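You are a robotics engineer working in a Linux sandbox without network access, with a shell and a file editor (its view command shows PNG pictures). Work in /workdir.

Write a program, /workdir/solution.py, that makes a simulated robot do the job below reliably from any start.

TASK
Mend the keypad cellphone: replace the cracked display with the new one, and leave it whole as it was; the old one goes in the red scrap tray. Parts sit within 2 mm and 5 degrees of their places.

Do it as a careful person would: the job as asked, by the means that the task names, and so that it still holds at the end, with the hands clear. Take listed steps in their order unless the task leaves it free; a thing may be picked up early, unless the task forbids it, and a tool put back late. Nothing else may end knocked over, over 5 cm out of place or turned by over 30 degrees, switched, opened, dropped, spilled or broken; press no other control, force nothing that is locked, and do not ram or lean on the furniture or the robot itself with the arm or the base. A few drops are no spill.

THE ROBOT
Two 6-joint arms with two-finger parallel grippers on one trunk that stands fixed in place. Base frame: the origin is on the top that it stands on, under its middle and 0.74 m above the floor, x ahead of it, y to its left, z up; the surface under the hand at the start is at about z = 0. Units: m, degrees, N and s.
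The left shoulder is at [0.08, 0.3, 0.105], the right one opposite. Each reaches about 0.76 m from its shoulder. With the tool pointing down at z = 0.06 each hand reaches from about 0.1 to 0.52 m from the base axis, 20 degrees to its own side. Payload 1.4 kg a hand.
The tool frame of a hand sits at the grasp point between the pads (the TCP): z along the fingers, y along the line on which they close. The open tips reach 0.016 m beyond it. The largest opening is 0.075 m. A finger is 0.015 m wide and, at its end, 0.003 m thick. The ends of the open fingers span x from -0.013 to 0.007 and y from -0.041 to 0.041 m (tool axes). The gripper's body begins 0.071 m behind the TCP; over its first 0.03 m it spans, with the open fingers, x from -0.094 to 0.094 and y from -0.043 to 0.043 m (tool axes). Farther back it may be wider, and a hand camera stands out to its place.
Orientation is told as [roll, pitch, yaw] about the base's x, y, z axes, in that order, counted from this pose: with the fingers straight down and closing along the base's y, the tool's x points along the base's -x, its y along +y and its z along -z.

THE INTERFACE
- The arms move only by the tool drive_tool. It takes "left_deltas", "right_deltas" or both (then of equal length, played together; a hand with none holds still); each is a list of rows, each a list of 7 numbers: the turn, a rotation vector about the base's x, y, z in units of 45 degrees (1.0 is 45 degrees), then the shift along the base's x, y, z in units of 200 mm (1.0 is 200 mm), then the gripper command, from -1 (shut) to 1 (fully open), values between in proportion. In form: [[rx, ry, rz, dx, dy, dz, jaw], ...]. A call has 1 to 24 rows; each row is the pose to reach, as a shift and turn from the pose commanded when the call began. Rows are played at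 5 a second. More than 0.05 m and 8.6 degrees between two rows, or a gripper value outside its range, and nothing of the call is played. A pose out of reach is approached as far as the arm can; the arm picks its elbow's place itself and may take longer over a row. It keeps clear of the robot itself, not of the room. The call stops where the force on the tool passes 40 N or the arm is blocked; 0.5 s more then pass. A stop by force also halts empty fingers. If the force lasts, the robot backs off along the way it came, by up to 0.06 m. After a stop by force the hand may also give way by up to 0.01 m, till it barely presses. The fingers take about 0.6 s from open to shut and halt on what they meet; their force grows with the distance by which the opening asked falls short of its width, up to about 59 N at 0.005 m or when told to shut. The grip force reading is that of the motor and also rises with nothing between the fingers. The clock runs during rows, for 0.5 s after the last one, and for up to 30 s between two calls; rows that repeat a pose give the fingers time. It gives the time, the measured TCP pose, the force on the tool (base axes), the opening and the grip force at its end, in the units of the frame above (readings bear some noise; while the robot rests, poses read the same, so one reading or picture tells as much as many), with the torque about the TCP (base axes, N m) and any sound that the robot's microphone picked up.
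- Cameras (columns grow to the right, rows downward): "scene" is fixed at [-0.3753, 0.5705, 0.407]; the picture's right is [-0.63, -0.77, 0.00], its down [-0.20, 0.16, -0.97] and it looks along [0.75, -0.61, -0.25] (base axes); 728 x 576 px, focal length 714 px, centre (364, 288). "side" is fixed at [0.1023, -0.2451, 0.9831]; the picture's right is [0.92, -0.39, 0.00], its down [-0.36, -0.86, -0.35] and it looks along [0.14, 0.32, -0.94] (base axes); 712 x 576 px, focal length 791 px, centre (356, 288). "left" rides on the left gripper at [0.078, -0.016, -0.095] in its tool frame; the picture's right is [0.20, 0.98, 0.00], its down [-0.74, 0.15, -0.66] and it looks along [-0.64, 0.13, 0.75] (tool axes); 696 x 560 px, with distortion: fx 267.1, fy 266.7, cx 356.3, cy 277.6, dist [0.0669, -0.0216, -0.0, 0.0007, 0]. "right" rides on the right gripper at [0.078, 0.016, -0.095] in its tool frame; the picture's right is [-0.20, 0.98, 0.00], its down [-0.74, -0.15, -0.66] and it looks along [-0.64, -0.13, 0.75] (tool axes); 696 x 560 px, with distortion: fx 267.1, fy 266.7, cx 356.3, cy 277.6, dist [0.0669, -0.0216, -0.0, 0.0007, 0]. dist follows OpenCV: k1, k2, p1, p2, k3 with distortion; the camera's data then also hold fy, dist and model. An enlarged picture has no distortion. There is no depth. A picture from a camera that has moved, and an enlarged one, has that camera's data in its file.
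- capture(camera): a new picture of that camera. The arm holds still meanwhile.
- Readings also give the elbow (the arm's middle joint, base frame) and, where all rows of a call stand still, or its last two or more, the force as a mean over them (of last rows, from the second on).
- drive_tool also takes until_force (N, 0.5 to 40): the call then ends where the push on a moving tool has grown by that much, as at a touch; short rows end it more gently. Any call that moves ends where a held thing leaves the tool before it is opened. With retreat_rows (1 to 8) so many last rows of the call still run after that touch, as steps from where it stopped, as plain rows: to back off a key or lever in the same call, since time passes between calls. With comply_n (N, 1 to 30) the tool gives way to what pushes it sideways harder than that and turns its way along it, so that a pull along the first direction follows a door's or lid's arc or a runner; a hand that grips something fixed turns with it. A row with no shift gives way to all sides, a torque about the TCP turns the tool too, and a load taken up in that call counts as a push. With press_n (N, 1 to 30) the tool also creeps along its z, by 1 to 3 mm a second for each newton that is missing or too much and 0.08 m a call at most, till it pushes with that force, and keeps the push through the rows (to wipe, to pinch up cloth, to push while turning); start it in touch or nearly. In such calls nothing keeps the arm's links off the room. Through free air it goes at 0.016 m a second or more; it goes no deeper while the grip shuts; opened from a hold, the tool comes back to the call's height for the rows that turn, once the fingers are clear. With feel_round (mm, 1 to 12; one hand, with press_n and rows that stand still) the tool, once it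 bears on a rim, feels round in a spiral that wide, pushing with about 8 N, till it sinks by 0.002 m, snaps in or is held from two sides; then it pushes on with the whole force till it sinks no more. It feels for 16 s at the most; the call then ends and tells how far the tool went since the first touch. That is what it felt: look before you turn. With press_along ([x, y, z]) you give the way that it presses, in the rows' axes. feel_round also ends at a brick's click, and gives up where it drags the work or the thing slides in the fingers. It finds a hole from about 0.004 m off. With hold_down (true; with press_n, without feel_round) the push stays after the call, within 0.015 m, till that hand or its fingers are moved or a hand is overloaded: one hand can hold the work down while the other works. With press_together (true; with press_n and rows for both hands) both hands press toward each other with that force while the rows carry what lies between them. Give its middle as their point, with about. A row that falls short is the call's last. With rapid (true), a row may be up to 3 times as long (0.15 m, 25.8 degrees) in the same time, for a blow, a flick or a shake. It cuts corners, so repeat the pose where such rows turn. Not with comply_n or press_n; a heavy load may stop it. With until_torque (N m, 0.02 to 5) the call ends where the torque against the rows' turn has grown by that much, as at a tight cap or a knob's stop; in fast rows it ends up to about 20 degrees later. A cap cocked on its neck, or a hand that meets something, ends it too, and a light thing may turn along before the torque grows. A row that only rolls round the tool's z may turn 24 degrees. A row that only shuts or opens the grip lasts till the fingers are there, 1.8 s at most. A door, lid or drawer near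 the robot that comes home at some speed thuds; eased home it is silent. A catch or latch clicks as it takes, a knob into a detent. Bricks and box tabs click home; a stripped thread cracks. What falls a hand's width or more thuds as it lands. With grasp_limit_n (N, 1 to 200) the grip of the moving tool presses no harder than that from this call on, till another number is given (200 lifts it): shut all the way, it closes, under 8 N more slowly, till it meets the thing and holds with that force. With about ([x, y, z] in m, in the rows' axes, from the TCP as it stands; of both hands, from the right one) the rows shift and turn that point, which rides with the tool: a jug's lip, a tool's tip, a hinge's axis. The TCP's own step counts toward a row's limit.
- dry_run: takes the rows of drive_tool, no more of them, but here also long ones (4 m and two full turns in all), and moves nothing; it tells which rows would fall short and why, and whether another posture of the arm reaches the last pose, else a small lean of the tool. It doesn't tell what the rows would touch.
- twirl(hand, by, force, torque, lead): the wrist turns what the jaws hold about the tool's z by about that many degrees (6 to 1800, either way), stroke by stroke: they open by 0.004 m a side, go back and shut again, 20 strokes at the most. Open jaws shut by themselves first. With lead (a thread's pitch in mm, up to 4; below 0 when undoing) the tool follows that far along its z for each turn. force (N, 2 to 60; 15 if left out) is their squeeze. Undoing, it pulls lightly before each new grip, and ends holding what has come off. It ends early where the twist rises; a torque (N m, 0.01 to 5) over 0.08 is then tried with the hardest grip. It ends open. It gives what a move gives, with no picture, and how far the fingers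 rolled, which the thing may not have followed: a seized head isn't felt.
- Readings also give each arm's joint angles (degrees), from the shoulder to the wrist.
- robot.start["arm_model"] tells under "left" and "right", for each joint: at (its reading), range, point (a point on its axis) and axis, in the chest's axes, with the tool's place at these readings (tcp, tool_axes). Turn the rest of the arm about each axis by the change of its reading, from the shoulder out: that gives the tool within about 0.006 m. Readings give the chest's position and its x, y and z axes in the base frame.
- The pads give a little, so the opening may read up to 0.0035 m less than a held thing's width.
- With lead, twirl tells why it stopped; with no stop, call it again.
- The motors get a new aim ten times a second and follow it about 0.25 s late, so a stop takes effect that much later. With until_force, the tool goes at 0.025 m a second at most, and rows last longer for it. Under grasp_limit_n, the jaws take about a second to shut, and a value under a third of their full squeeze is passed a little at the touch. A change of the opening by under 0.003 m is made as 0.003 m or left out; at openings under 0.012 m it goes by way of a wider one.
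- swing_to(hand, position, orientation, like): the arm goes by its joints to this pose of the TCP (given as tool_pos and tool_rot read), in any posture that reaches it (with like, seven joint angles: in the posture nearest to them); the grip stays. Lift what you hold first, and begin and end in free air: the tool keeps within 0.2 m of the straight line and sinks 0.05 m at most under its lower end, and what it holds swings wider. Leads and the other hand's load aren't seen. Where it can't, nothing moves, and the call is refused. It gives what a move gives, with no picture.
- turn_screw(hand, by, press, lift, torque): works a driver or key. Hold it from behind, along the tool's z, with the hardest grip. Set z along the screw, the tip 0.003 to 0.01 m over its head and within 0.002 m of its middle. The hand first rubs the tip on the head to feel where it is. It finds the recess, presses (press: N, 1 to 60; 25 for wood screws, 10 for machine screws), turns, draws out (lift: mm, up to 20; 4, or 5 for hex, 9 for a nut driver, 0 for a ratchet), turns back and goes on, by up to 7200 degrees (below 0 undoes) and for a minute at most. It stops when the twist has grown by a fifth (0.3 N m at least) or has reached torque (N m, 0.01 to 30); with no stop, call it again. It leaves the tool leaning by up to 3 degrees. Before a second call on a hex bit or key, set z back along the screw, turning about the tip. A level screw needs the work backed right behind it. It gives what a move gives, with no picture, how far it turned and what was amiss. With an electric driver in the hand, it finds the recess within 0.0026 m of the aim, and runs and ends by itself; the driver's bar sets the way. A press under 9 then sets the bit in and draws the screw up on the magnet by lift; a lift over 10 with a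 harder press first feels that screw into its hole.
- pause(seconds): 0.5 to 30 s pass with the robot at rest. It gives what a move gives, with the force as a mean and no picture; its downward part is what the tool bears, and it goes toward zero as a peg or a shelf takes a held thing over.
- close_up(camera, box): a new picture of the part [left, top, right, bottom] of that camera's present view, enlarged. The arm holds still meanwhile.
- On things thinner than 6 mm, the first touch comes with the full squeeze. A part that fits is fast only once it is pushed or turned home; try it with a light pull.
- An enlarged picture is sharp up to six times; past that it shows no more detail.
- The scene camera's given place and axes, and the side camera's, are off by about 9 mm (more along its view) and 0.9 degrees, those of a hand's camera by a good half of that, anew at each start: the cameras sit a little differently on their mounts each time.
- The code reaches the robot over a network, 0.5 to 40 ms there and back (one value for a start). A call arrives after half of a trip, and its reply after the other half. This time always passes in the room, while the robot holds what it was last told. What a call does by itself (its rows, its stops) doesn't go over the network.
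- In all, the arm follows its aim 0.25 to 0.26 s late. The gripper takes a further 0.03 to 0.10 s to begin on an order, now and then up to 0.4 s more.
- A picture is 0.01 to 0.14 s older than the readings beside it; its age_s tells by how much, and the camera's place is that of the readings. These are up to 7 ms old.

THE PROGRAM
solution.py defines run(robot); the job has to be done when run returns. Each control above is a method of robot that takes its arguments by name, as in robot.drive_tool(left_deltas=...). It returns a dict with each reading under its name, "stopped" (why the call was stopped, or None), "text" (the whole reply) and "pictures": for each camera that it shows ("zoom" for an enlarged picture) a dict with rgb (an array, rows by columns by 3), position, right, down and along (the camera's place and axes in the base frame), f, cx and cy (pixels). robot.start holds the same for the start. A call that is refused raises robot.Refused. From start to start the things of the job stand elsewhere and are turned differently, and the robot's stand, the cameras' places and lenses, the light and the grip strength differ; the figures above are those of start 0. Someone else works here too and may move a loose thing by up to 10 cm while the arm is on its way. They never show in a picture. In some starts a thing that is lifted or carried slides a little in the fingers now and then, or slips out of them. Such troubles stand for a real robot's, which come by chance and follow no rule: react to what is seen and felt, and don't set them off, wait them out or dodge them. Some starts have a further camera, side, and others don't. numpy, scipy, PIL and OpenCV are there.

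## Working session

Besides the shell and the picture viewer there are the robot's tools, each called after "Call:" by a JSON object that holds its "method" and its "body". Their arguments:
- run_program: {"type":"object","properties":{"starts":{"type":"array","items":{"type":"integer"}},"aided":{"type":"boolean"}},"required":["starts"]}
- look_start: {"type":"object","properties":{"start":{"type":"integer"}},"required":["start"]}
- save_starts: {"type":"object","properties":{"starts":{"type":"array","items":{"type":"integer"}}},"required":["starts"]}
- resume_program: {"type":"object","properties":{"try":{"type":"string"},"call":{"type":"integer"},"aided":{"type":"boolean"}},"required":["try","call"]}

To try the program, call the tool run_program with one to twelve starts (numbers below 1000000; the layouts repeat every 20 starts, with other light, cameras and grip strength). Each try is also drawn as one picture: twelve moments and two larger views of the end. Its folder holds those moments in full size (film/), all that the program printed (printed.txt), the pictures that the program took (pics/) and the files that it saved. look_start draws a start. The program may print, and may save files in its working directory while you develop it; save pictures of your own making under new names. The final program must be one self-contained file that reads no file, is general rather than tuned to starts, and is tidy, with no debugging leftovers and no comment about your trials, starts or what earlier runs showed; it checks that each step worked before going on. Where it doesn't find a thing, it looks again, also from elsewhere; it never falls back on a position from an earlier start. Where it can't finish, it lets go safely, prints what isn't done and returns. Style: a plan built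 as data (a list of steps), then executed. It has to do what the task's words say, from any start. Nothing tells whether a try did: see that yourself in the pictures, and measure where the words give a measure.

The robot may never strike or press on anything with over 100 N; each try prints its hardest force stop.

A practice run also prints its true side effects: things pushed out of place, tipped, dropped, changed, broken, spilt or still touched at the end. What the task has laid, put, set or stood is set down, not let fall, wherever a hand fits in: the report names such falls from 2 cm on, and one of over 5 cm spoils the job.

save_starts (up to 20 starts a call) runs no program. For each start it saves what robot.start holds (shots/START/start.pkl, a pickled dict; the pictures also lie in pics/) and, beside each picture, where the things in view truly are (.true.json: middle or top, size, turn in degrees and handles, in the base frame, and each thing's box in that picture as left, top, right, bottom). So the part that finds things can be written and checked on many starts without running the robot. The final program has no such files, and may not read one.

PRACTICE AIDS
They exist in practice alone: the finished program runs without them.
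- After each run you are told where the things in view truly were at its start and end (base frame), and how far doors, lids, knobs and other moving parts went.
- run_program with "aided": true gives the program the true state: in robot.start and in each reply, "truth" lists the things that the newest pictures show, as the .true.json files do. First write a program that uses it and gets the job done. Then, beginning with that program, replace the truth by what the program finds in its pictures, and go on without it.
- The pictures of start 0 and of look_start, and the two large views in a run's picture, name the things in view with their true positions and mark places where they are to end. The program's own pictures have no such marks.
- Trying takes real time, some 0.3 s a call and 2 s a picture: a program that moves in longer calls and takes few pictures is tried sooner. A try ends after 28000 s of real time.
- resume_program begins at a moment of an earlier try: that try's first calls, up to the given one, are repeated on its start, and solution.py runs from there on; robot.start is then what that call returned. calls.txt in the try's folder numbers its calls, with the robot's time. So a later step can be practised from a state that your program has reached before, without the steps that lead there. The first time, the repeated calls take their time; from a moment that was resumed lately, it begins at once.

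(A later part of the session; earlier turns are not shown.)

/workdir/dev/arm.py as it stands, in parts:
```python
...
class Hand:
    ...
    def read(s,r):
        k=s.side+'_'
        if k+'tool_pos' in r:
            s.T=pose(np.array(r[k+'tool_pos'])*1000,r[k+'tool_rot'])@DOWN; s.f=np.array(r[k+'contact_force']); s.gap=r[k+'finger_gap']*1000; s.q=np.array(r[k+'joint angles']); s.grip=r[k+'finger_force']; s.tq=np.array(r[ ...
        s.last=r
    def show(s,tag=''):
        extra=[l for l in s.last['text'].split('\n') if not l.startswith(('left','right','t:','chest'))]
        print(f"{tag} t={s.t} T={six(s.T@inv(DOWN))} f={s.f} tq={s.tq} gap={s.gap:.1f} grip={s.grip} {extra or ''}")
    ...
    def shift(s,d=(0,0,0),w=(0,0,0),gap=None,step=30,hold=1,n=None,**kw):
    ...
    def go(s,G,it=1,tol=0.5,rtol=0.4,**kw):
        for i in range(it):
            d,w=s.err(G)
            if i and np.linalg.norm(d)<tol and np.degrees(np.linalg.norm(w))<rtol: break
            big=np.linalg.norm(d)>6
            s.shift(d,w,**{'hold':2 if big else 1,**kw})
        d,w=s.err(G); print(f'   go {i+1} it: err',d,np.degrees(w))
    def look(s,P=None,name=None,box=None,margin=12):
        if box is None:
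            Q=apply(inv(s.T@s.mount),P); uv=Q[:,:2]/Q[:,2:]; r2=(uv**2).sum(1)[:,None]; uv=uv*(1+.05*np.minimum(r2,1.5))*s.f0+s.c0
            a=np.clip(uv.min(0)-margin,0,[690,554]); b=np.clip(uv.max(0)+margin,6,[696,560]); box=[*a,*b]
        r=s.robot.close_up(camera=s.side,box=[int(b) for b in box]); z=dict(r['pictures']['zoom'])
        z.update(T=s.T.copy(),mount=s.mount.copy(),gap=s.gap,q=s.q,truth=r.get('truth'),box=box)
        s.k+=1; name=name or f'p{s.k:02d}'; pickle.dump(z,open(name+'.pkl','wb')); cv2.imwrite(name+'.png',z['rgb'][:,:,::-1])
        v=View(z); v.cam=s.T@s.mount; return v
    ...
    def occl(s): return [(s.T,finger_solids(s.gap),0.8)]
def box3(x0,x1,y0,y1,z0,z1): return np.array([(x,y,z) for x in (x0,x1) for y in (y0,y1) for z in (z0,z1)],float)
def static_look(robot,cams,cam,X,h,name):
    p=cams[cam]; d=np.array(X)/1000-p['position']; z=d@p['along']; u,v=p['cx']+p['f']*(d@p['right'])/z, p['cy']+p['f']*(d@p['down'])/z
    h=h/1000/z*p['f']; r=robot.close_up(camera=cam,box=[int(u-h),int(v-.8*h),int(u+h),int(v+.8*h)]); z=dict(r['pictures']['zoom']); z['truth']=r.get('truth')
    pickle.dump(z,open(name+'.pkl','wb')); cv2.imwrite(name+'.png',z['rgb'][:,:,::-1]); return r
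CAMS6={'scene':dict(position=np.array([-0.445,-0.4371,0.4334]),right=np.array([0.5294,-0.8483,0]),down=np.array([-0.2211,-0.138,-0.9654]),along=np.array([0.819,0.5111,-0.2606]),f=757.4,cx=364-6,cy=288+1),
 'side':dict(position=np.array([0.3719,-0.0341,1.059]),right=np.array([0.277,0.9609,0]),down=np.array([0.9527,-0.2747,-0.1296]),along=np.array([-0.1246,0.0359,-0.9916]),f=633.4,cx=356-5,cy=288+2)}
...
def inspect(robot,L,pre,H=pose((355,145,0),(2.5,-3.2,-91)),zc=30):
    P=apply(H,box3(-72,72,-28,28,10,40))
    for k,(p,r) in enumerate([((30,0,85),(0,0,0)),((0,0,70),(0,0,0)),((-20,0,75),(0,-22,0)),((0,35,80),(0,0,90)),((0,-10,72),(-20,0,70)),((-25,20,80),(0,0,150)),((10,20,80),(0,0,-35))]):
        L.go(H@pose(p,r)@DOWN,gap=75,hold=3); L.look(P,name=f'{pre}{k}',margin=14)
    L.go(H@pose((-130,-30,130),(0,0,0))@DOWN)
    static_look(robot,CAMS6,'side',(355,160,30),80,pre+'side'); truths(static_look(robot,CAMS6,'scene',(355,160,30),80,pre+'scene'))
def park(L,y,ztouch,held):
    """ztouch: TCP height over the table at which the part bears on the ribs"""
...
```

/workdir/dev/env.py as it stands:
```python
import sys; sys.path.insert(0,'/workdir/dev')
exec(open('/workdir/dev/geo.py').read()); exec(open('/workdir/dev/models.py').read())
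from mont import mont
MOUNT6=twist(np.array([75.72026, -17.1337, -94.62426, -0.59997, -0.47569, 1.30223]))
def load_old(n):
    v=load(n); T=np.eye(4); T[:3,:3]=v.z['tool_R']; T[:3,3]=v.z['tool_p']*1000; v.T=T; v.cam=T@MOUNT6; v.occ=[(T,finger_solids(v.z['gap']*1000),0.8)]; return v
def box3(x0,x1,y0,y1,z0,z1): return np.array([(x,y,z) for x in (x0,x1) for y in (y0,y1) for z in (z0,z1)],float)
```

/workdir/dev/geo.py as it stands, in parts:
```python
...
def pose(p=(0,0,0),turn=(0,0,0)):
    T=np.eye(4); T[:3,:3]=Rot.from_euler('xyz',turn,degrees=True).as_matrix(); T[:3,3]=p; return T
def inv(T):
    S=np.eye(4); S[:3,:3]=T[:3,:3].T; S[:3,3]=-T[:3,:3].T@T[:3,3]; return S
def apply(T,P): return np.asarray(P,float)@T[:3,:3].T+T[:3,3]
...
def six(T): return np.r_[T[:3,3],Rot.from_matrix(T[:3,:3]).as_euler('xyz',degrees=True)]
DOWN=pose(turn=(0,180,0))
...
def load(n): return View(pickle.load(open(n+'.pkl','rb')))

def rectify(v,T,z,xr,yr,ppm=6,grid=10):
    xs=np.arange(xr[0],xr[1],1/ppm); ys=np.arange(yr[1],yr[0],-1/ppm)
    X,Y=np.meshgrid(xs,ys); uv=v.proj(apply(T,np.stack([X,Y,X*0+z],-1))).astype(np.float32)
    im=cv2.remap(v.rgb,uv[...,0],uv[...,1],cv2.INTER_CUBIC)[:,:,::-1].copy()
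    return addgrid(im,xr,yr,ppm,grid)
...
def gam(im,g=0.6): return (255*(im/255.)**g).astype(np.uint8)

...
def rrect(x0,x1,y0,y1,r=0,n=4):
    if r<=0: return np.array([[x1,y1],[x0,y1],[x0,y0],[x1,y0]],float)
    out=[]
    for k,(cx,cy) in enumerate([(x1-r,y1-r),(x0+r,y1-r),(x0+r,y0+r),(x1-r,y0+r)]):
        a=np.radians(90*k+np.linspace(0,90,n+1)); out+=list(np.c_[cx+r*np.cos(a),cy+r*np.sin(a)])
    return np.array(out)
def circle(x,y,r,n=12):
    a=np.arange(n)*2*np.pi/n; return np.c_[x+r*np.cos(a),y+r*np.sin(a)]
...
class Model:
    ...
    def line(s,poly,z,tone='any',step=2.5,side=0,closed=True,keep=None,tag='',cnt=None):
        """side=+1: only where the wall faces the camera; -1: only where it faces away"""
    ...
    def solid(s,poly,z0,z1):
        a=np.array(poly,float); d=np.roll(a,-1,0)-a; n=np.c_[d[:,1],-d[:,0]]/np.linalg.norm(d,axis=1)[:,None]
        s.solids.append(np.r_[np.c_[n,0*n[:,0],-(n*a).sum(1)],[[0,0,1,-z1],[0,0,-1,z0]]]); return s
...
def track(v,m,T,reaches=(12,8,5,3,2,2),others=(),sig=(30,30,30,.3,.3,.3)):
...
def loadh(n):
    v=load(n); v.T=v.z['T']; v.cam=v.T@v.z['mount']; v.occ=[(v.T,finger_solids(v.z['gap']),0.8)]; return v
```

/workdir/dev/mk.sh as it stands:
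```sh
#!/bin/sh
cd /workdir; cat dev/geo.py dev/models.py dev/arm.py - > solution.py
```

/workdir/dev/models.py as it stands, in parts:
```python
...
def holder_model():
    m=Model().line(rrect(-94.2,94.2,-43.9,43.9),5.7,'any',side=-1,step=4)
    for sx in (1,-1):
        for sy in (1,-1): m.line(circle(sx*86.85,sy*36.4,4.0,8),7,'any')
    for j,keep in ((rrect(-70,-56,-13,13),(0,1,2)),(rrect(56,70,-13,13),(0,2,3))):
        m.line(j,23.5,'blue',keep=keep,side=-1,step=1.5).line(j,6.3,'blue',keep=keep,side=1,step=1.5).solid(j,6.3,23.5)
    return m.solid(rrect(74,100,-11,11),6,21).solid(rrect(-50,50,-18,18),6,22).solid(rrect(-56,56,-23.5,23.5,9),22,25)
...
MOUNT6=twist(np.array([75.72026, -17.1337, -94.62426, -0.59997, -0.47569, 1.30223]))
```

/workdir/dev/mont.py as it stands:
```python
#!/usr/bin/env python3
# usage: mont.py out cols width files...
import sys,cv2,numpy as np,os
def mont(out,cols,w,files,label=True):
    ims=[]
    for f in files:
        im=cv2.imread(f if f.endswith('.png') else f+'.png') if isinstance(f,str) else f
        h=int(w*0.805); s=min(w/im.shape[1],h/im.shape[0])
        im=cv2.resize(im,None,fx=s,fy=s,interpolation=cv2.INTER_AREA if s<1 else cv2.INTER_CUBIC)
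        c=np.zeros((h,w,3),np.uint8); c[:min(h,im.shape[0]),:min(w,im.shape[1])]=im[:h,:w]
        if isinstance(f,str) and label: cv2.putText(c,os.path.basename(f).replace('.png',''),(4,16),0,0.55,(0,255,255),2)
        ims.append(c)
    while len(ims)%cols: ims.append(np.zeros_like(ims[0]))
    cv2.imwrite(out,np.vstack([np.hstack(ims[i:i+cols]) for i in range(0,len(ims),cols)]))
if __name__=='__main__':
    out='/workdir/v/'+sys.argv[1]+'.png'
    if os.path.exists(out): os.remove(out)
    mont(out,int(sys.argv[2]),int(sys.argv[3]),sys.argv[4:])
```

View /workdir/v/a.png

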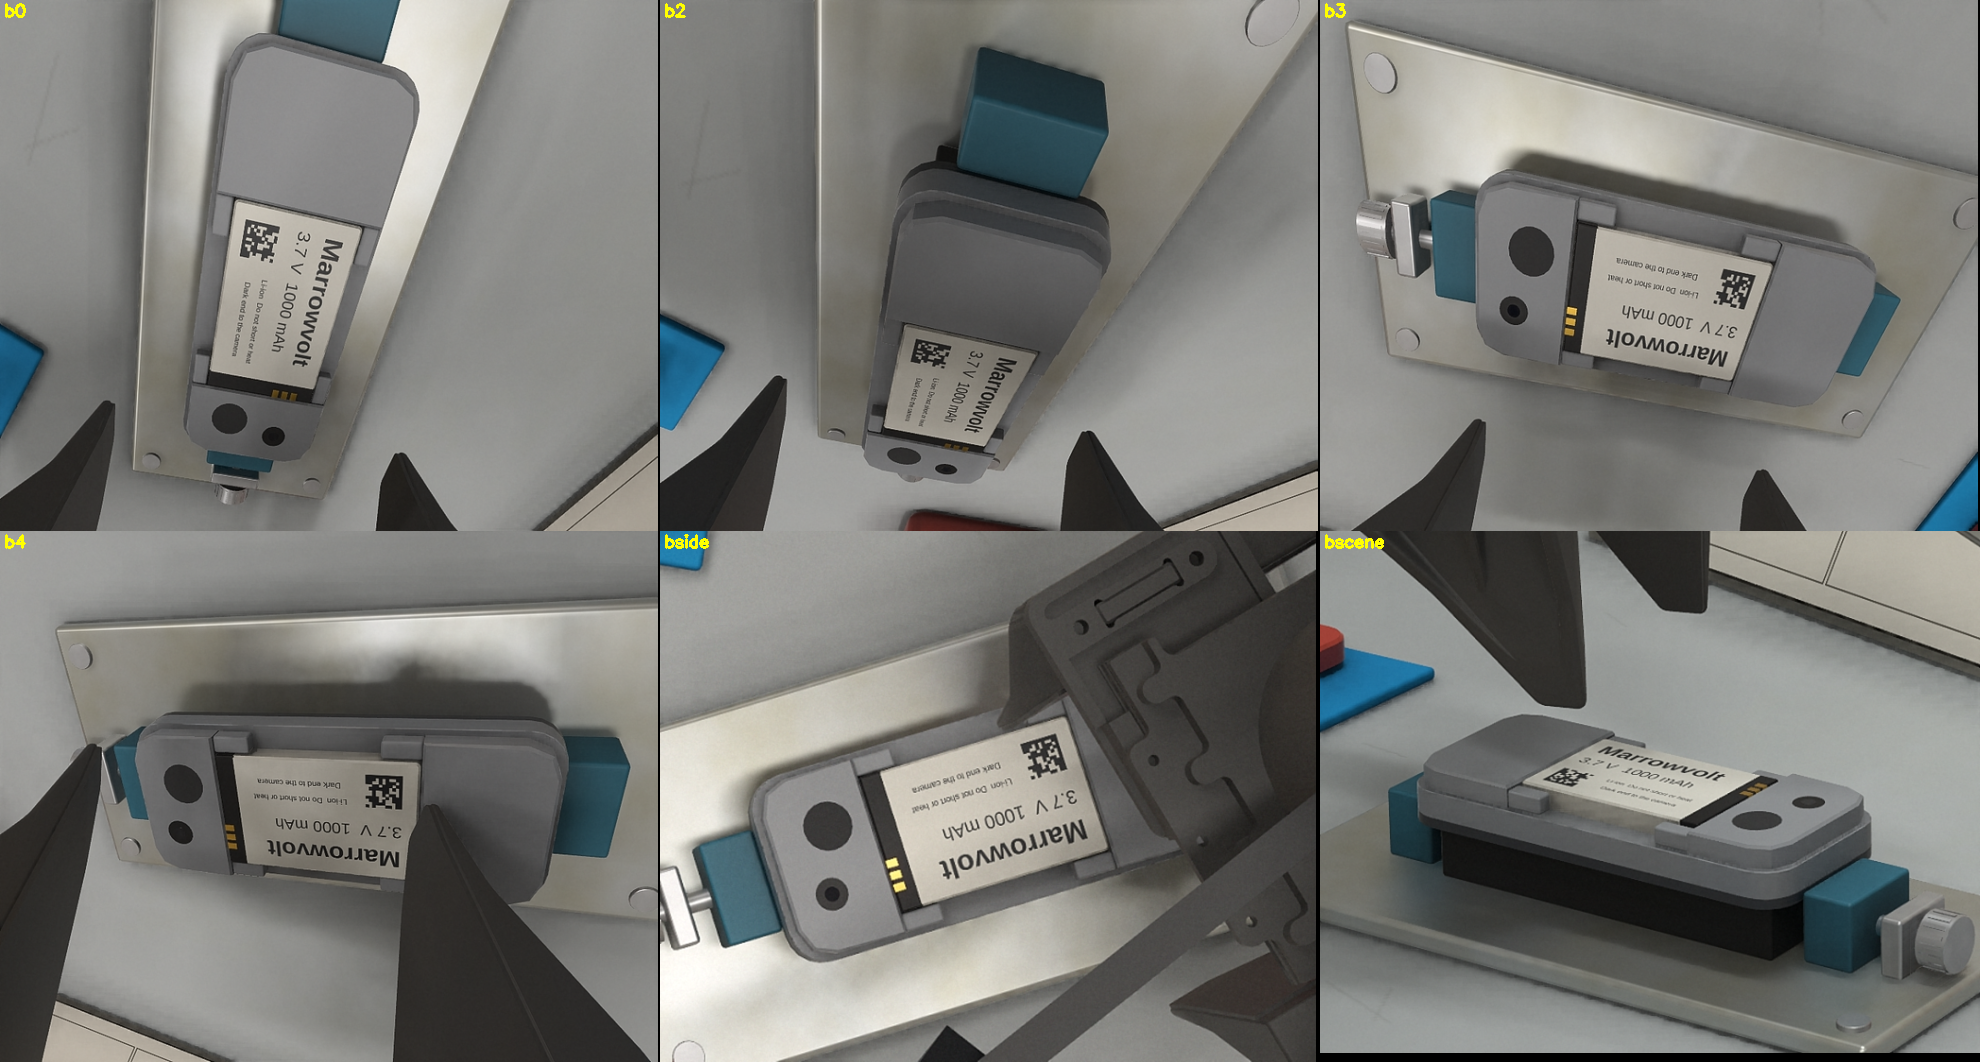

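```bash
cd /workdir; cat > dev/t5.py <<'EOF'
exec(open('/workdir/dev/env.py').read())
d='runs/006_start6/'; M=holder_model(); M.solid(rrect(-56,56,-23.5,23.5,9),25,36.5); obs=[]
for n in ['b0','b1','b2','b3','b4','b5','bside','bscene']:
    if n[1]!='s': v=loadh(d+n); T=pose((355.5,145,0),(2.5,-3.2,-91)); occ=v.occ; sig=(5,5,5,.02,.02,.02)
    else: v=load(d+n); T=pose((357.9,150.1,-1.8),(-.36,-1.07,-89.4)) if n=='bside' else pose((347.3,168.1,-3.8),(-.16,-.14,-89.6)); occ=(); sig=(1,1,1,.003,.003,.003)
    T,q=track(v,M,T,(20,16,12,8,6,4,3,2,2) if n[1]!='s' else (4,3,2),occ,sig); print(n,six(T),round(q['frac'],2),q['sd']); obs.append([v,'c',T,occ])
pickle.dump(obs,open('v/obs_b.pkl','wb'))
cv2.imwrite('v/a.png',np.vstack([rectify(obs[k][0],obs[k][2],36.7,(-62,62),(-28,28),12,5) for k in (3,1)]))
EOF
python3 dev/t5.py
```

```text
b0 [355.54 141.93  -0.77   2.25  -3.36 -90.88] 0.85 [0.17 0.03 0.09 0.09 0.1  0.02]
b1 [356.32 145.97   1.45   2.56  -3.44 -90.71] 0.75 [0.03 0.03 0.06 0.09 0.05 0.03]
b2 [358.64 144.08  -4.8    1.91  -3.54 -91.15] 0.48 [0.06 0.05 0.11 0.18 0.06 0.04]
b3 [358.76 151.14  -1.66   3.43  -1.87 -90.58] 0.82 [0.04 0.02 0.05 0.1  0.06 0.02]
b4 [357.13 150.54  -0.43   2.86  -2.13 -92.49] 0.39 [0.29 0.15 0.3  0.13 0.12 0.07]
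b5 [359.56 139.03   2.64   3.27  -1.78 -91.21] 0.41 [0.39 0.22 0.18 0.8  0.22 0.07]
bside [357.76 150.28  -2.67  -0.57  -1.04 -89.37] 0.49 [0.08 0.02 0.39 0.11 0.16 0.03]
bscene [348.03 168.45  -4.04  -0.44  -0.16 -89.63] 0.78 [0.51 0.64 0.34 0.07 0.04 0.07]
```

View /workdir/v/a.png

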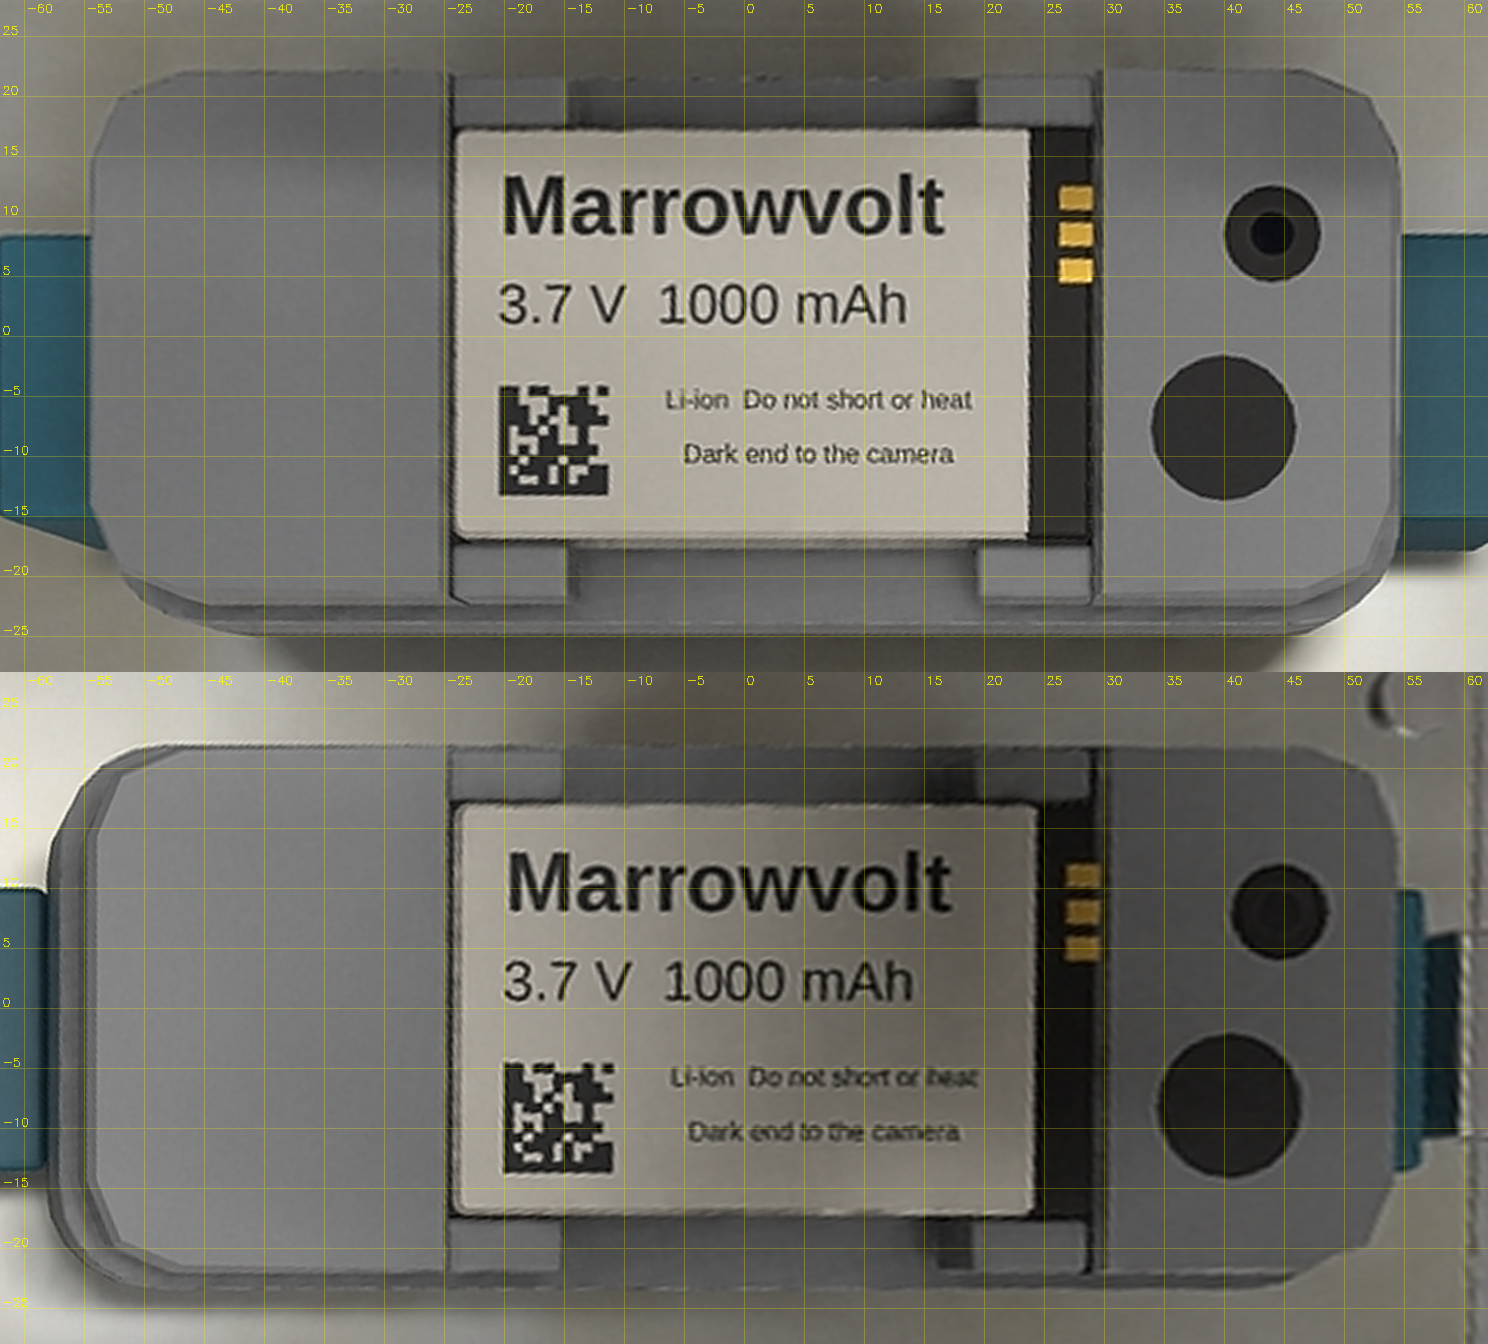

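```bash
cd /workdir; python3 - <<'EOF'
s=open('dev/arm.py').read()
s=s.replace("""[((30,0,85),(0,0,0)),((0,0,70),(0,0,0)),((-20,0,75),(0,-22,0)),((0,35,80),(0,0,90)),((0,-10,72),(-20,0,70)),((-25,20,80),(0,0,150)),((10,20,80),(0,0,-35))]""","""[((40,0,75),(0,0,0)),((0,0,70),(0,0,0)),((10,20,80),(0,0,-30)),((0,45,75),(0,0,90)),((0,-15,70),(0,0,90)),((-25,20,75),(0,0,150))]""")
s=s.replace("L.go(H@pose((-130,-30,130),(0,0,0))@DOWN)","L.go(H@pose((-170,-30,130),(0,0,0))@DOWN)")
s+='''
def grab(L,M,x,z,gap,H=pose((355.5,145,0),(2.5,-3.2,-91)),lift=4,**kw):
    P=apply(H,box3(-95,95,-45,45,0,40))
    for dz in (25,9):
        L.go(H@pose((x,0,z+dz))@DOWN,it=3,gap=gap)
        v=L.look(P); H,q=track(v,M,H,(12,8,6,4,3,2,2),L.occl(),sig=(3,3,3,.01,.01,.01)); print(six(H),q['frac'],'tool in phone',six(inv(H)@L.T@inv(DOWN)))
    L.go(H@pose((x,0,z+5))@DOWN,it=3); L.go(H@pose((x,0,z))@DOWN,it=3)
    L.show(); L.shift(gap=0,hold=3,**kw); L.show('shut')
    v=L.look(P); H,q=track(v,M,H,(6,4,3,2,2),L.occl(),sig=(3,3,3,.01,.01,.01)); print(six(H),q['frac'],'tool in phone',six(inv(H)@L.T@inv(DOWN)))
    static_look(L.robot,CAMS6,'scene',(355,160,30),70,f'grab{L.k}')
    for i in range(lift):
        L.shift(H[:3,2]*2,hold=0); L.show('up')
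    L.shift(H[:3,2]*25); v=L.look(apply(H,box3(-75,75,-35,35,20,70)))
'''
open('dev/arm.py','w').write(s)
EOF
dev/mk.sh <<'EOF'
def run(robot):
    L=Hand(robot,'left',MOUNT6); L.shift(hold=0)
    M=holder_model(); M.solid(rrect(-56,56,-23.5,23.5,9),25,36.5); M.line(circle(44.2,8.2,4),36.7,'dark').line(circle(40.2,-7.8,6),36.7,'dark')
    grab(L,M,2.7,48.6,48,lift=2)
    park(L,-75,48.6-31.2+12,(inv(pose((0,0,17))@DOWN),Model().solid(rrect(-27,27,-17,17),0,6).solids))
    inspect(robot,L,'c')
    grab(L,M,0,42.5,62,lift=6)
    park(L,0,42.5-30+12,(inv(pose((0,0,17))@DOWN),Model().solid(rrect(-56,56,-24,24),0,12).solids))
    inspect(robot,L,'d')
EOF
```

```text
(no output)
```

Call:
{"method": "resume_program", "body": {"try": "runs/006_start6", "call": 65, "aided": true}}

```text
start 6: the program ran to its end; ended at 178 s after 117 calls; force stops 0; side effects: none; picture: runs/007_start6/film.png
truly, at the start (base frame, m): new display middle [0.227, 0.094, 0.014], turned -116.0 degrees; grey chassis middle [0.355, 0.16, 0.031], turned -90.0 degrees; red back cover middle [0.355, 0.16, 0.035], turned -90.0 degrees; scrap top [0.415, -0.07, 0.004], turned -90.0 degrees; ribbed parts rest middle [0.35, 0.385, 0.006], turned -90.0 degrees; red scrap tray middle [0.415, -0.07, 0.013], turned -90.0 degrees; leaflet middle [0.625, 0.124, 0.133], turned -104.0 degrees; spare part rest middle [0.227, 0.094, 0.006], turned -116.0 degrees
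truly, at the end (base frame, m): new display middle [0.227, 0.094, 0.014], turned -116.0 degrees; long green board middle [0.355, 0.16, 0.029], turned -90.0 degrees; white battery middle [0.276, 0.386, 0.015], turned -90.0 degrees; grey chassis middle [0.354, 0.384, 0.013], turned -90.0 degrees; red back cover middle [0.428, 0.388, 0.01], turned -90.0 degrees; cracked display middle [0.355, 0.142, 0.025], turned -90.0 degrees; scrap top [0.415, -0.07, 0.004], turned -90.0 degrees; ribbed parts rest middle [0.35, 0.385, 0.006], turned -90.0 degrees; red scrap tray middle [0.415, -0.07, 0.013], turned -90.0 degrees; spare part rest middle [0.227, 0.094, 0.006], turned -116.0 degrees; leaflet middle [0.625, 0.124, 0.133], turned -104.0 degrees
142.3 T=[353.3 387.7  32.2   4.    0.3 -91.1] f=[3.7 0.  0.3] tq=[-0.08  0.   -0.05] gap=46.1 grip=51.2 
down z=28.8 t=143.1 T=[353.3 387.7  31.9   4.    0.3 -91.1] f=[ 1.7  0.7 -0.2] tq=[ 0.    0.03 -0.05] gap=46.1 grip=50.6 
down z=28.6 t=143.8 T=[353.7 388.4  31.7   4.1   0.3 -90.9] f=[ 0.1 -0.2  0.9] tq=[-0.03  0.02  0.  ] gap=46.1 grip=51.4 
down z=28.1 t=144.5 T=[353.6 388.6  31.2   4.2   0.4 -90.9] f=[0.1 0.2 1.3] tq=[-0.03  0.04 -0.01] gap=46.1 grip=50.9 
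down z=25.7 t=145.2 T=[354.5 388.5  28.9   4.2   0.4 -90.9] f=[-0.9  0.2  0.9] tq=[-0.03  0.04 -0.01] gap=46.1 grip=51.4 
down z=25.7 t=146.0 T=[354.8 388.6  28.9   4.2   0.4 -90.9] f=[-1.7  0.3  1. ] tq=[0.01 0.04 0.  ] gap=46.1 grip=50.4 
down z=24.7 t=146.7 T=[354.8 388.8  27.9   4.2   0.4 -90.9] f=[ 0.  -1.2  3.6] tq=[-0.1   0.11  0.02] gap=46.1 grip=50.9 
down z=24.6 t=147.4 T=[354.7 388.9  27.8   4.2   0.4 -90.9] f=[ 1.4 -0.3  5.4] tq=[-0.25  0.18  0.03] gap=46.1 grip=51.2 
down z=24.0 t=148.1 T=[354.5 388.5  27.2   4.2   0.4 -90.9] f=[-0.3 -0.6  8.5] tq=[-0.31  0.22 -0.03] gap=46.1 grip=50.4 
open t=149.4 T=[355.1 389.   25.    4.5   0.4 -90.9] f=[-0.2  0.2  1.2] tq=[-0.02  0.02 -0.04] gap=60.1 grip=0.0 
   go 1 it: err [-0.19 -1.39 -3.26] [-0.3  -0.09  0.21]
   go 1 it: err [ 3.32 -2.44  2.12] [-0.5  -0.6  -1.17]
   go 1 it: err [-1.91  2.44  1.13] [0.45 0.01 0.01]
   go 1 it: err [ 0.45  0.36 -1.43] [-0.28  0.71  1.22]
   go 1 it: err [ 1.43 -0.12  0.37] [-0.41 -0.59 -0.08]
   go 1 it: err [0.52 0.5  0.79] [-0.34  0.25  0.12]
   go 1 it: err [-3.05 -1.19  0.08] [-0.3  -0.5  -1.17]
   truth {'name': 'new display', 'centre': [0.227, 0.094, 0.014], 'size': [0.044, 0.035, 0.004], 'yaw': -116.0, 'tilt': 0, 'foot_top_z': [0.012, 0.016]}
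   truth {'name': 'long green board', 'centre': [0.355, 0.16, 0.029], 'size': [0.107, 0.042, 0.003], 'yaw': -90.0, 'tilt': 0, 'foot_top_z': [0.027, 0.03]}
   truth {'name': 'white battery', 'centre': [0.276, 0.386, 0.015], 'size': [0.053, 0.034, 0.006], 'yaw': -90.0, 'tilt': 0, 'foot_top_z': [0.012, 0.018]}
   truth {'name': 'grey chassis', 'centre': [0.354, 0.384, 0.013], 'size': [0.112, 0.047, 0.012], 'yaw': -90.0, 'tilt': 5, 'foot_top_z': [0.005, 0.021]}
   truth {'name': 'red back cover', 'centre': [0.428, 0.388, 0.01], 'size': [0.113, 0.048, 0.007], 'yaw': -90.0, 'tilt': 0, 'foot_top_z': [0.006, 0.013]}
   truth {'name': 'cracked display', 'centre': [0.355, 0.142, 0.025], 'size': [0.044, 0.035, 0.004], 'yaw': -90.0, 'tilt': 0, 'foot_top_z': [0.023, 0.027]}
```

```bash
cd /workdir/runs/007_start6; grep -v "go . it\|^down\|truth" printed.txt | cut -c1-170 | head -34; grep -n "" calls.txt | tail -16 | awk '{printf "%s:%s:%s ",$1,$2,substr($4,1,2)}'; ls *.png | tr '\n' ' '; ../../dev/mont.py a 3 660 c0 c3 cscene d0 d3 dscene
```

```text
[356.44 145.68   1.29   2.57  -3.6  -90.78] 0.7954545454545454 tool in phone [ 3.85 -1.03 71.92  0.11  0.28 -0.43]
[355.45 146.52   0.93   2.58  -3.7  -90.8 ] 0.7965116279069767 tool in phone [ 3.19  1.95 58.06  0.13 -0.19  0.11]
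 t=67.7 T=[353.2 147.2  49.6   2.6  -3.7 -90.7] f=[ 1.5 -1.2  1.3] tq=[ 0.07  0.01 -0.01] gap=47.9 grip=0.1 
shut t=69.2 T=[353.2 147.5  49.4   2.7  -3.8 -90.7] f=[ 3.5 -2.   2.4] tq=[ 0.01  0.02 -0.03] gap=32.8 grip=51.1 
[355.2  146.88   1.26   2.69  -3.58 -90.74] 0.900709219858156 tool in phone [ 2.42  0.25 48.12  0.01 -0.22  0.05]
up t=70.0 T=[353.2 147.5  49.7   2.8  -3.8 -90.7] f=[ 3.3 -2.5  0.9] tq=[0.06 0.01 0.  ] gap=32.8 grip=50.6 
up t=70.7 T=[353.1 147.4  50.5   2.8  -3.9 -90.7] f=[ 0.8 -0.7 -3.2] tq=[ 0.01 -0.06 -0.02] gap=32.8 grip=50.6 
[358.03 388.8    8.93   4.08   0.37 -90.86] 0.7212389380530974
[355.11 389.16   8.95   3.94   0.23 -90.84] 0.6908212560386473
 t=80.8 T=[277.5 390.6  38.4   3.7   0.3 -90.8] f=[-0.3 -0.4  1.1] tq=[0.01 0.03 0.  ] gap=32.8 grip=51.0 
open t=85.7 T=[277.7 390.3  31.4   3.8   0.4 -91. ] f=[0.4 0.9 0.7] tq=[-0.02  0.04  0.02] gap=46.8 grip=0.0 
[355.82 146.06   1.13   2.71  -3.43 -90.83] 0.743455497382199 tool in phone [ 1.85  0.27 66.04 -0.41  0.12 -0.07]
[355.17 147.24   0.84   2.62  -3.38 -90.78] 0.8292682926829268 tool in phone [ 1.04  1.61 50.57  0.19  0.08  0.08]
 t=126.1 T=[354.1 149.4  42.9   2.6  -3.4 -90.9] f=[-4.   2.6 -0.4] tq=[ 0.04 -0.02  0.04] gap=61.9 grip=0.0 
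shut t=128.1 T=[352.7 149.3  43.2   2.4  -3.5 -90.9] f=[ 1.2 -0.6  3. ] tq=[0.05 0.11 0.04] gap=46.1 grip=50.7 ['heard: pop']
[354.5  146.65   1.03   2.71  -3.47 -90.93] 0.6928571428571428 tool in phone [-0.06  0.16 42.29 -0.3  -0.03  0.03]
up t=128.9 T=[353.1 149.7  43.6   2.4  -3.5 -90.8] f=[-2.3  0.7 -2.4] tq=[0.02 0.   0.06] gap=46.1 grip=50.6 
up t=129.6 T=[352.8 149.6  45.1   2.4  -3.5 -90.9] f=[ 0.   0.9 -1.7] tq=[ 0.03 -0.05  0.01] gap=46.1 grip=50.7 
up t=130.3 T=[353.9 148.3  46.9   2.5  -3.6 -91. ] f=[-0.3  0.  -2.8] tq=[ 0.   -0.01  0.04] gap=46.1 grip=51.2 
up t=131.1 T=[354.8 147.2  48.9   2.7  -3.7 -91. ] f=[ 0.4  0.4 -2. ] tq=[-0.02 -0.04  0.02] gap=46.1 grip=50.6 
up t=131.8 T=[355.3 147.7  50.8   2.7  -3.7 -90.9] f=[-0.1  0.  -3.1] tq=[-0.01 -0.02  0.02] gap=46.1 grip=50.7 
up t=132.5 T=[355.2 147.5  52.8   2.7  -3.7 -91. ] f=[-0.1 -0.2 -2.1] tq=[ 0.   -0.05  0.02] gap=46.1 grip=50.9 
[358.61 388.67   3.25   4.11   0.12 -90.85] 0.7277227722772277
[355.48 387.71   3.16   4.08   0.13 -90.94] 0.5824175824175825
 t=142.3 T=[353.3 387.7  32.2   4.    0.3 -91.1] f=[3.7 0.  0.3] tq=[-0.08  0.   -0.05] gap=46.1 grip=51.2 
open t=149.4 T=[355.1 389.   25.    4.5   0.4 -90.9] f=[-0.2  0.2  1.2] tq=[-0.02  0.02 -0.04] gap=60.1 grip=0.0 
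167:167:154.9:cl 168:168:156.5:dr 169:169:156.5:cl 170:170:158.8:dr 171:171:158.8:cl 172:172:161.8:dr 173:173:165.3:dr 174:174:165.3:cl 175:175:166.9:dr 176:176:166.9:cl 177:177:170.5:dr 178:178:170.5:cl 179:179:173.9:dr 180:180:177.6:dr 181:181:177.6:cl 182:182:177.7:cl c0.png c1.png c2.png c3.png c4.png c5.png cscene.png cside.png d0.png d1.png d2.png d3.png d4.png d5.png dscene.png dside.png film.png grab16.png grab3.png p01.png p02.png p03.png p04.png p05.png p06.png p07.png p14.png p15.png p16.png p17.png p18.png p19.png p20.png 
```

View /workdir/v/a.png

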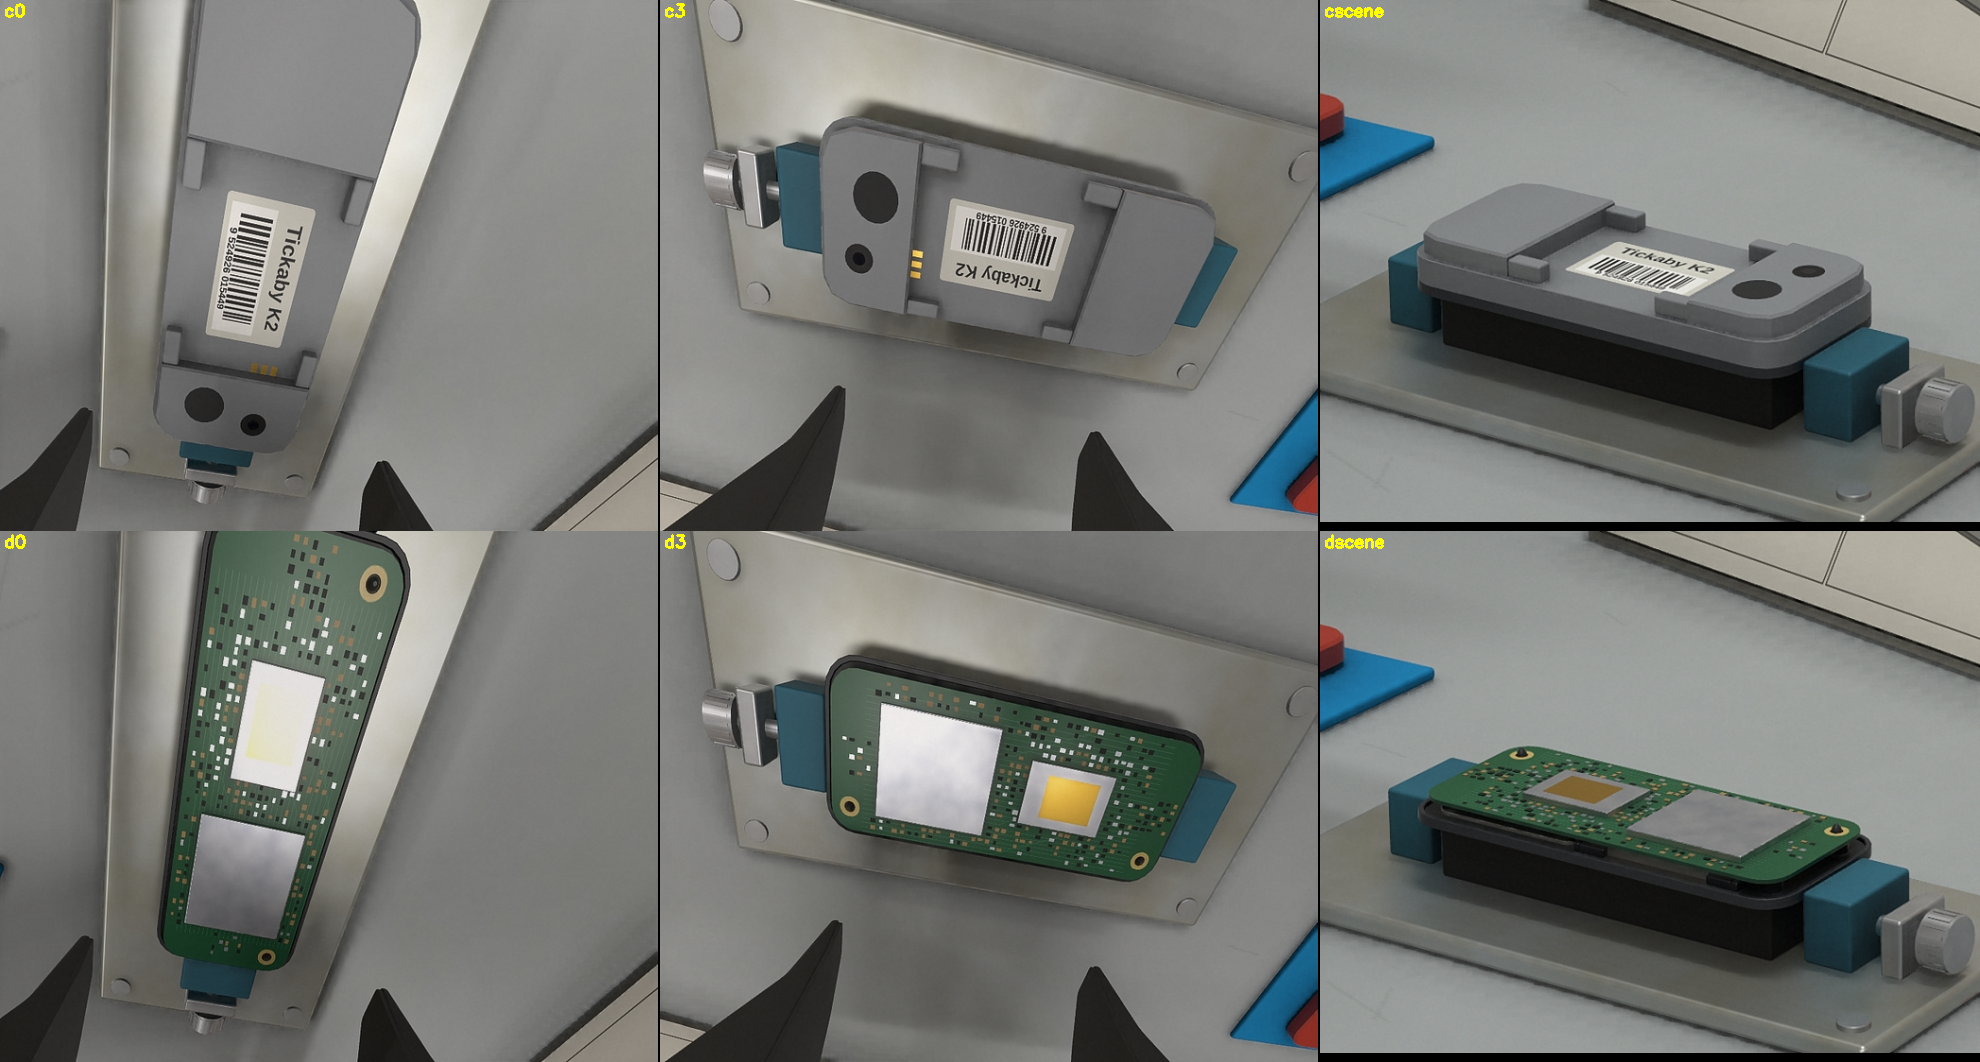

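```bash
cd /workdir; cat > dev/t6.py <<'EOF'
exec(open('/workdir/dev/env.py').read())
d='runs/007_start6/'; M=holder_model(); M.solid(rrect(-54,54,-21,21,9),25,28); obs=[]
M.line(rrect(-53.5,53.5,-21,21,8),28.3,'green')
for n in ['d0','d1','d2','d3','d4','d5','dside','dscene']:
    if n[1]!='s': v=loadh(d+n); T=pose((355.5,145,0),(2.5,-3.2,-91)); occ=v.occ; sig=(5,5,5,.02,.02,.02)
    else: v=load(d+n); T=pose((357.9,150.1,-1.8),(-.36,-1.07,-89.4)) if n=='dside' else pose((347.3,168.1,-3.8),(-.16,-.14,-89.6)); occ=(); sig=(1,1,1,.003,.003,.003)
    T,q=track(v,M,T,(30,20,16,12,8,6,4,3,2,2) if n[1]!='s' else (4,3,2),occ,sig); print(n,six(T),round(q['frac'],2),q['sd']); obs.append([v,'c',T,occ])
pickle.dump(obs,open('v/obs_d.pkl','wb'))
a=rectify(obs[3][0],obs[3][2],28.3,(-62,62),(-28,28),12,5)
b=gam(cv2.imread(d+'p20.png'),.8); c=gam(cv2.imread(d+'dscene.png')[190:470,90:690],.55); c=cv2.resize(c,(a.shape[1]-b.shape[1],562),interpolation=cv2.INTER_CUBIC)
cv2.imwrite('v/a.png',np.vstack([a,np.hstack([b[:562],c])]))
EOF
python3 dev/t6.py
```

```text
d0 [354.59 143.65   1.18   3.47  -2.81 -90.92] 0.76 [0.08 0.02 0.09 0.07 0.08 0.03]
d1 [355.72 145.21   1.91   3.37  -3.32 -90.8 ] 0.55 [0.03 0.02 0.08 0.07 0.06 0.02]
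d2 [356.17 144.38   1.55   2.31  -4.38 -90.43] 0.66 [0.02 0.03 0.09 0.06 0.05 0.03]
d3 [358.85 150.78  -2.04   3.86  -2.04 -90.6 ] 0.68 [0.04 0.01 0.04 0.05 0.05 0.02]
d4 [357.4  147.9    2.     4.35  -2.2  -90.5 ] 0.73 [0.05 0.04 0.05 0.06 0.07 0.05]
d5 [358.67 142.22   3.64   4.1   -0.2  -90.7 ] 0.46 [0.22 0.02 0.1  0.07 0.12 0.03]
dside [357.79 150.42  -2.12  -0.61  -1.03 -89.4 ] 0.53 [0.09 0.01 0.31 0.08 0.14 0.01]
dscene [346.69 167.4   -3.53  -0.22  -0.03 -89.33] 0.55 [0.47 0.65 0.32 0.07 0.03 0.08]
```

View /workdir/v/a.png

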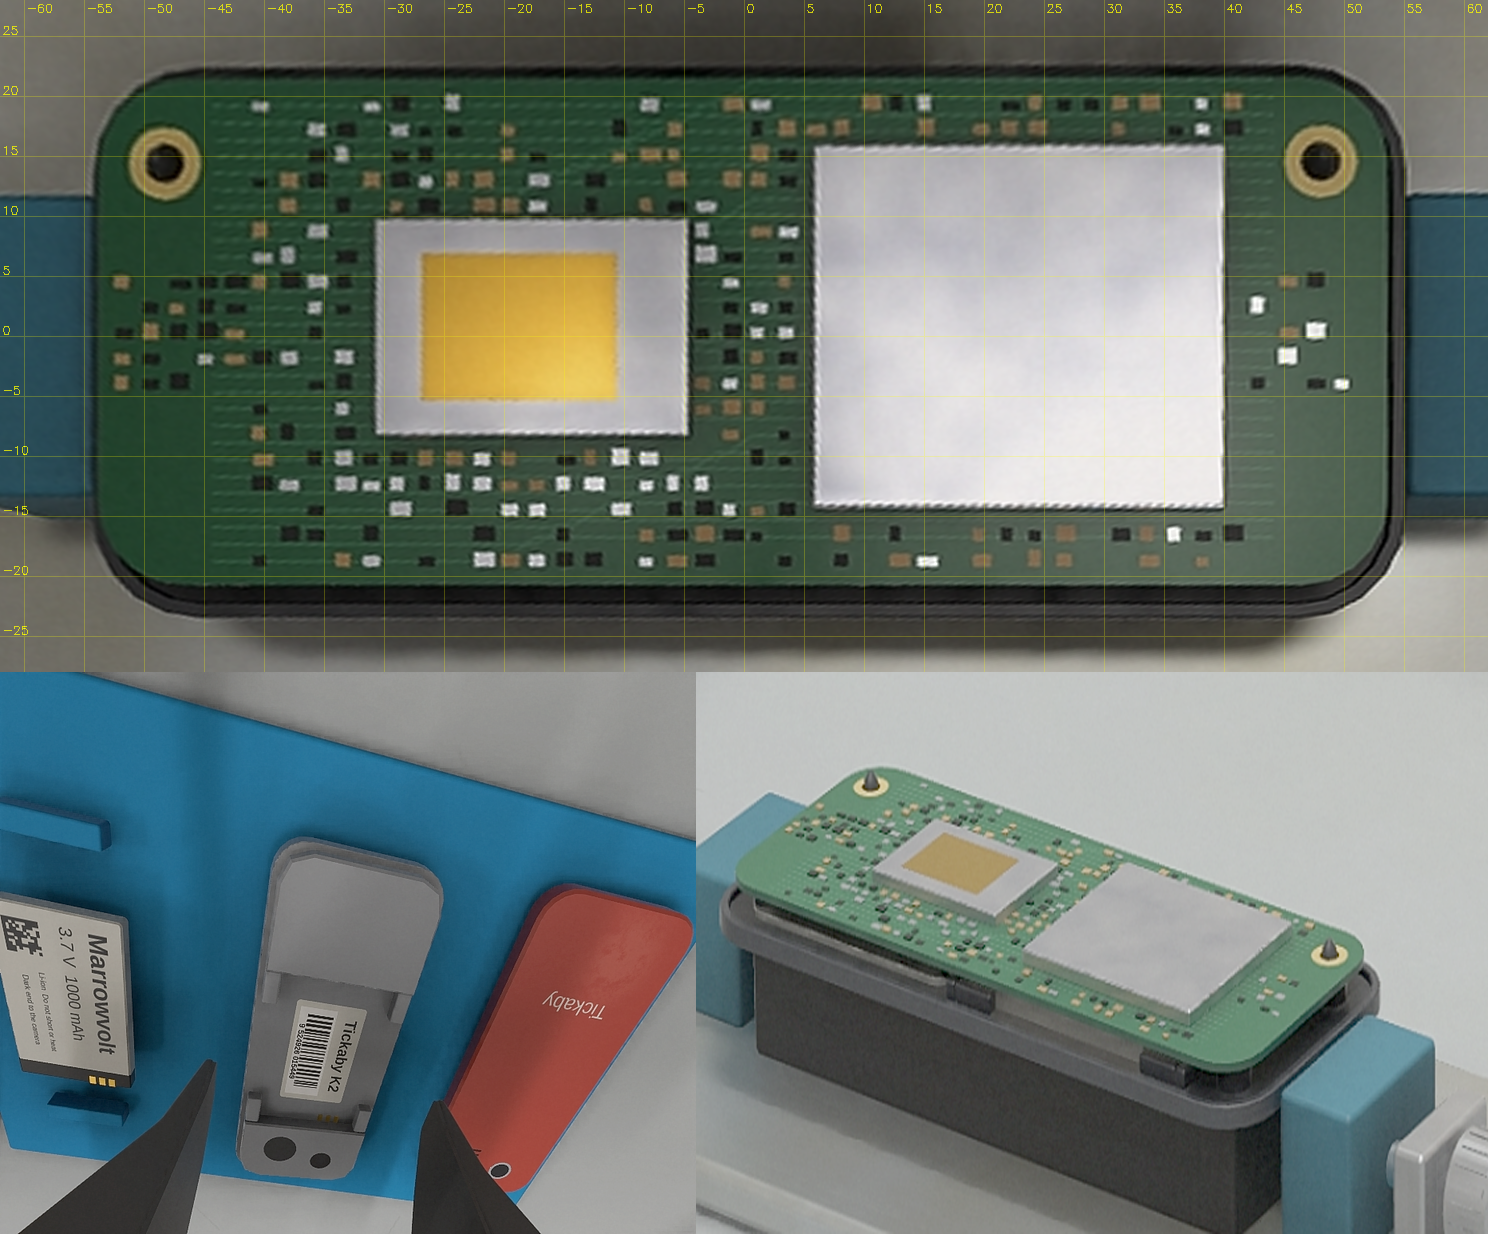

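```bash
cd /workdir; cat >> dev/arm.py <<'EOF'
def pcb_model():
    m=Model().line(rrect(-53.5,53.5,-21,21,7.5),28.4,'green').solid(rrect(-53.5,53.5,-21,21,7.5),27.4,28.4)
    m.line(rrect(6,40,-15,15),29.8,'light').line(rrect(-30.5,-4.5,-9,9),29.8,'light')
    return m.line(circle(48,14,3),28.4,'yellow').line(circle(-48,14,3),28.4,'yellow')
EOF
dev/mk.sh <<'EOF'
def run(robot):
    L=Hand(robot,'left',MOUNT6); L.shift(hold=0)
    M=holder_model()+pcb_model()
    L.go(pose((355,145,120),(0,0,-60))@DOWN)
    grab(L,M,0,42.0,56,lift=3,grasp_limit_n=20)
    park(L,75,42-27.4+13,(inv(pose((0,0,42))@DOWN),pcb_model().solids))
    inspect(robot,L,'e')
EOF
```

```text
(no output)
```

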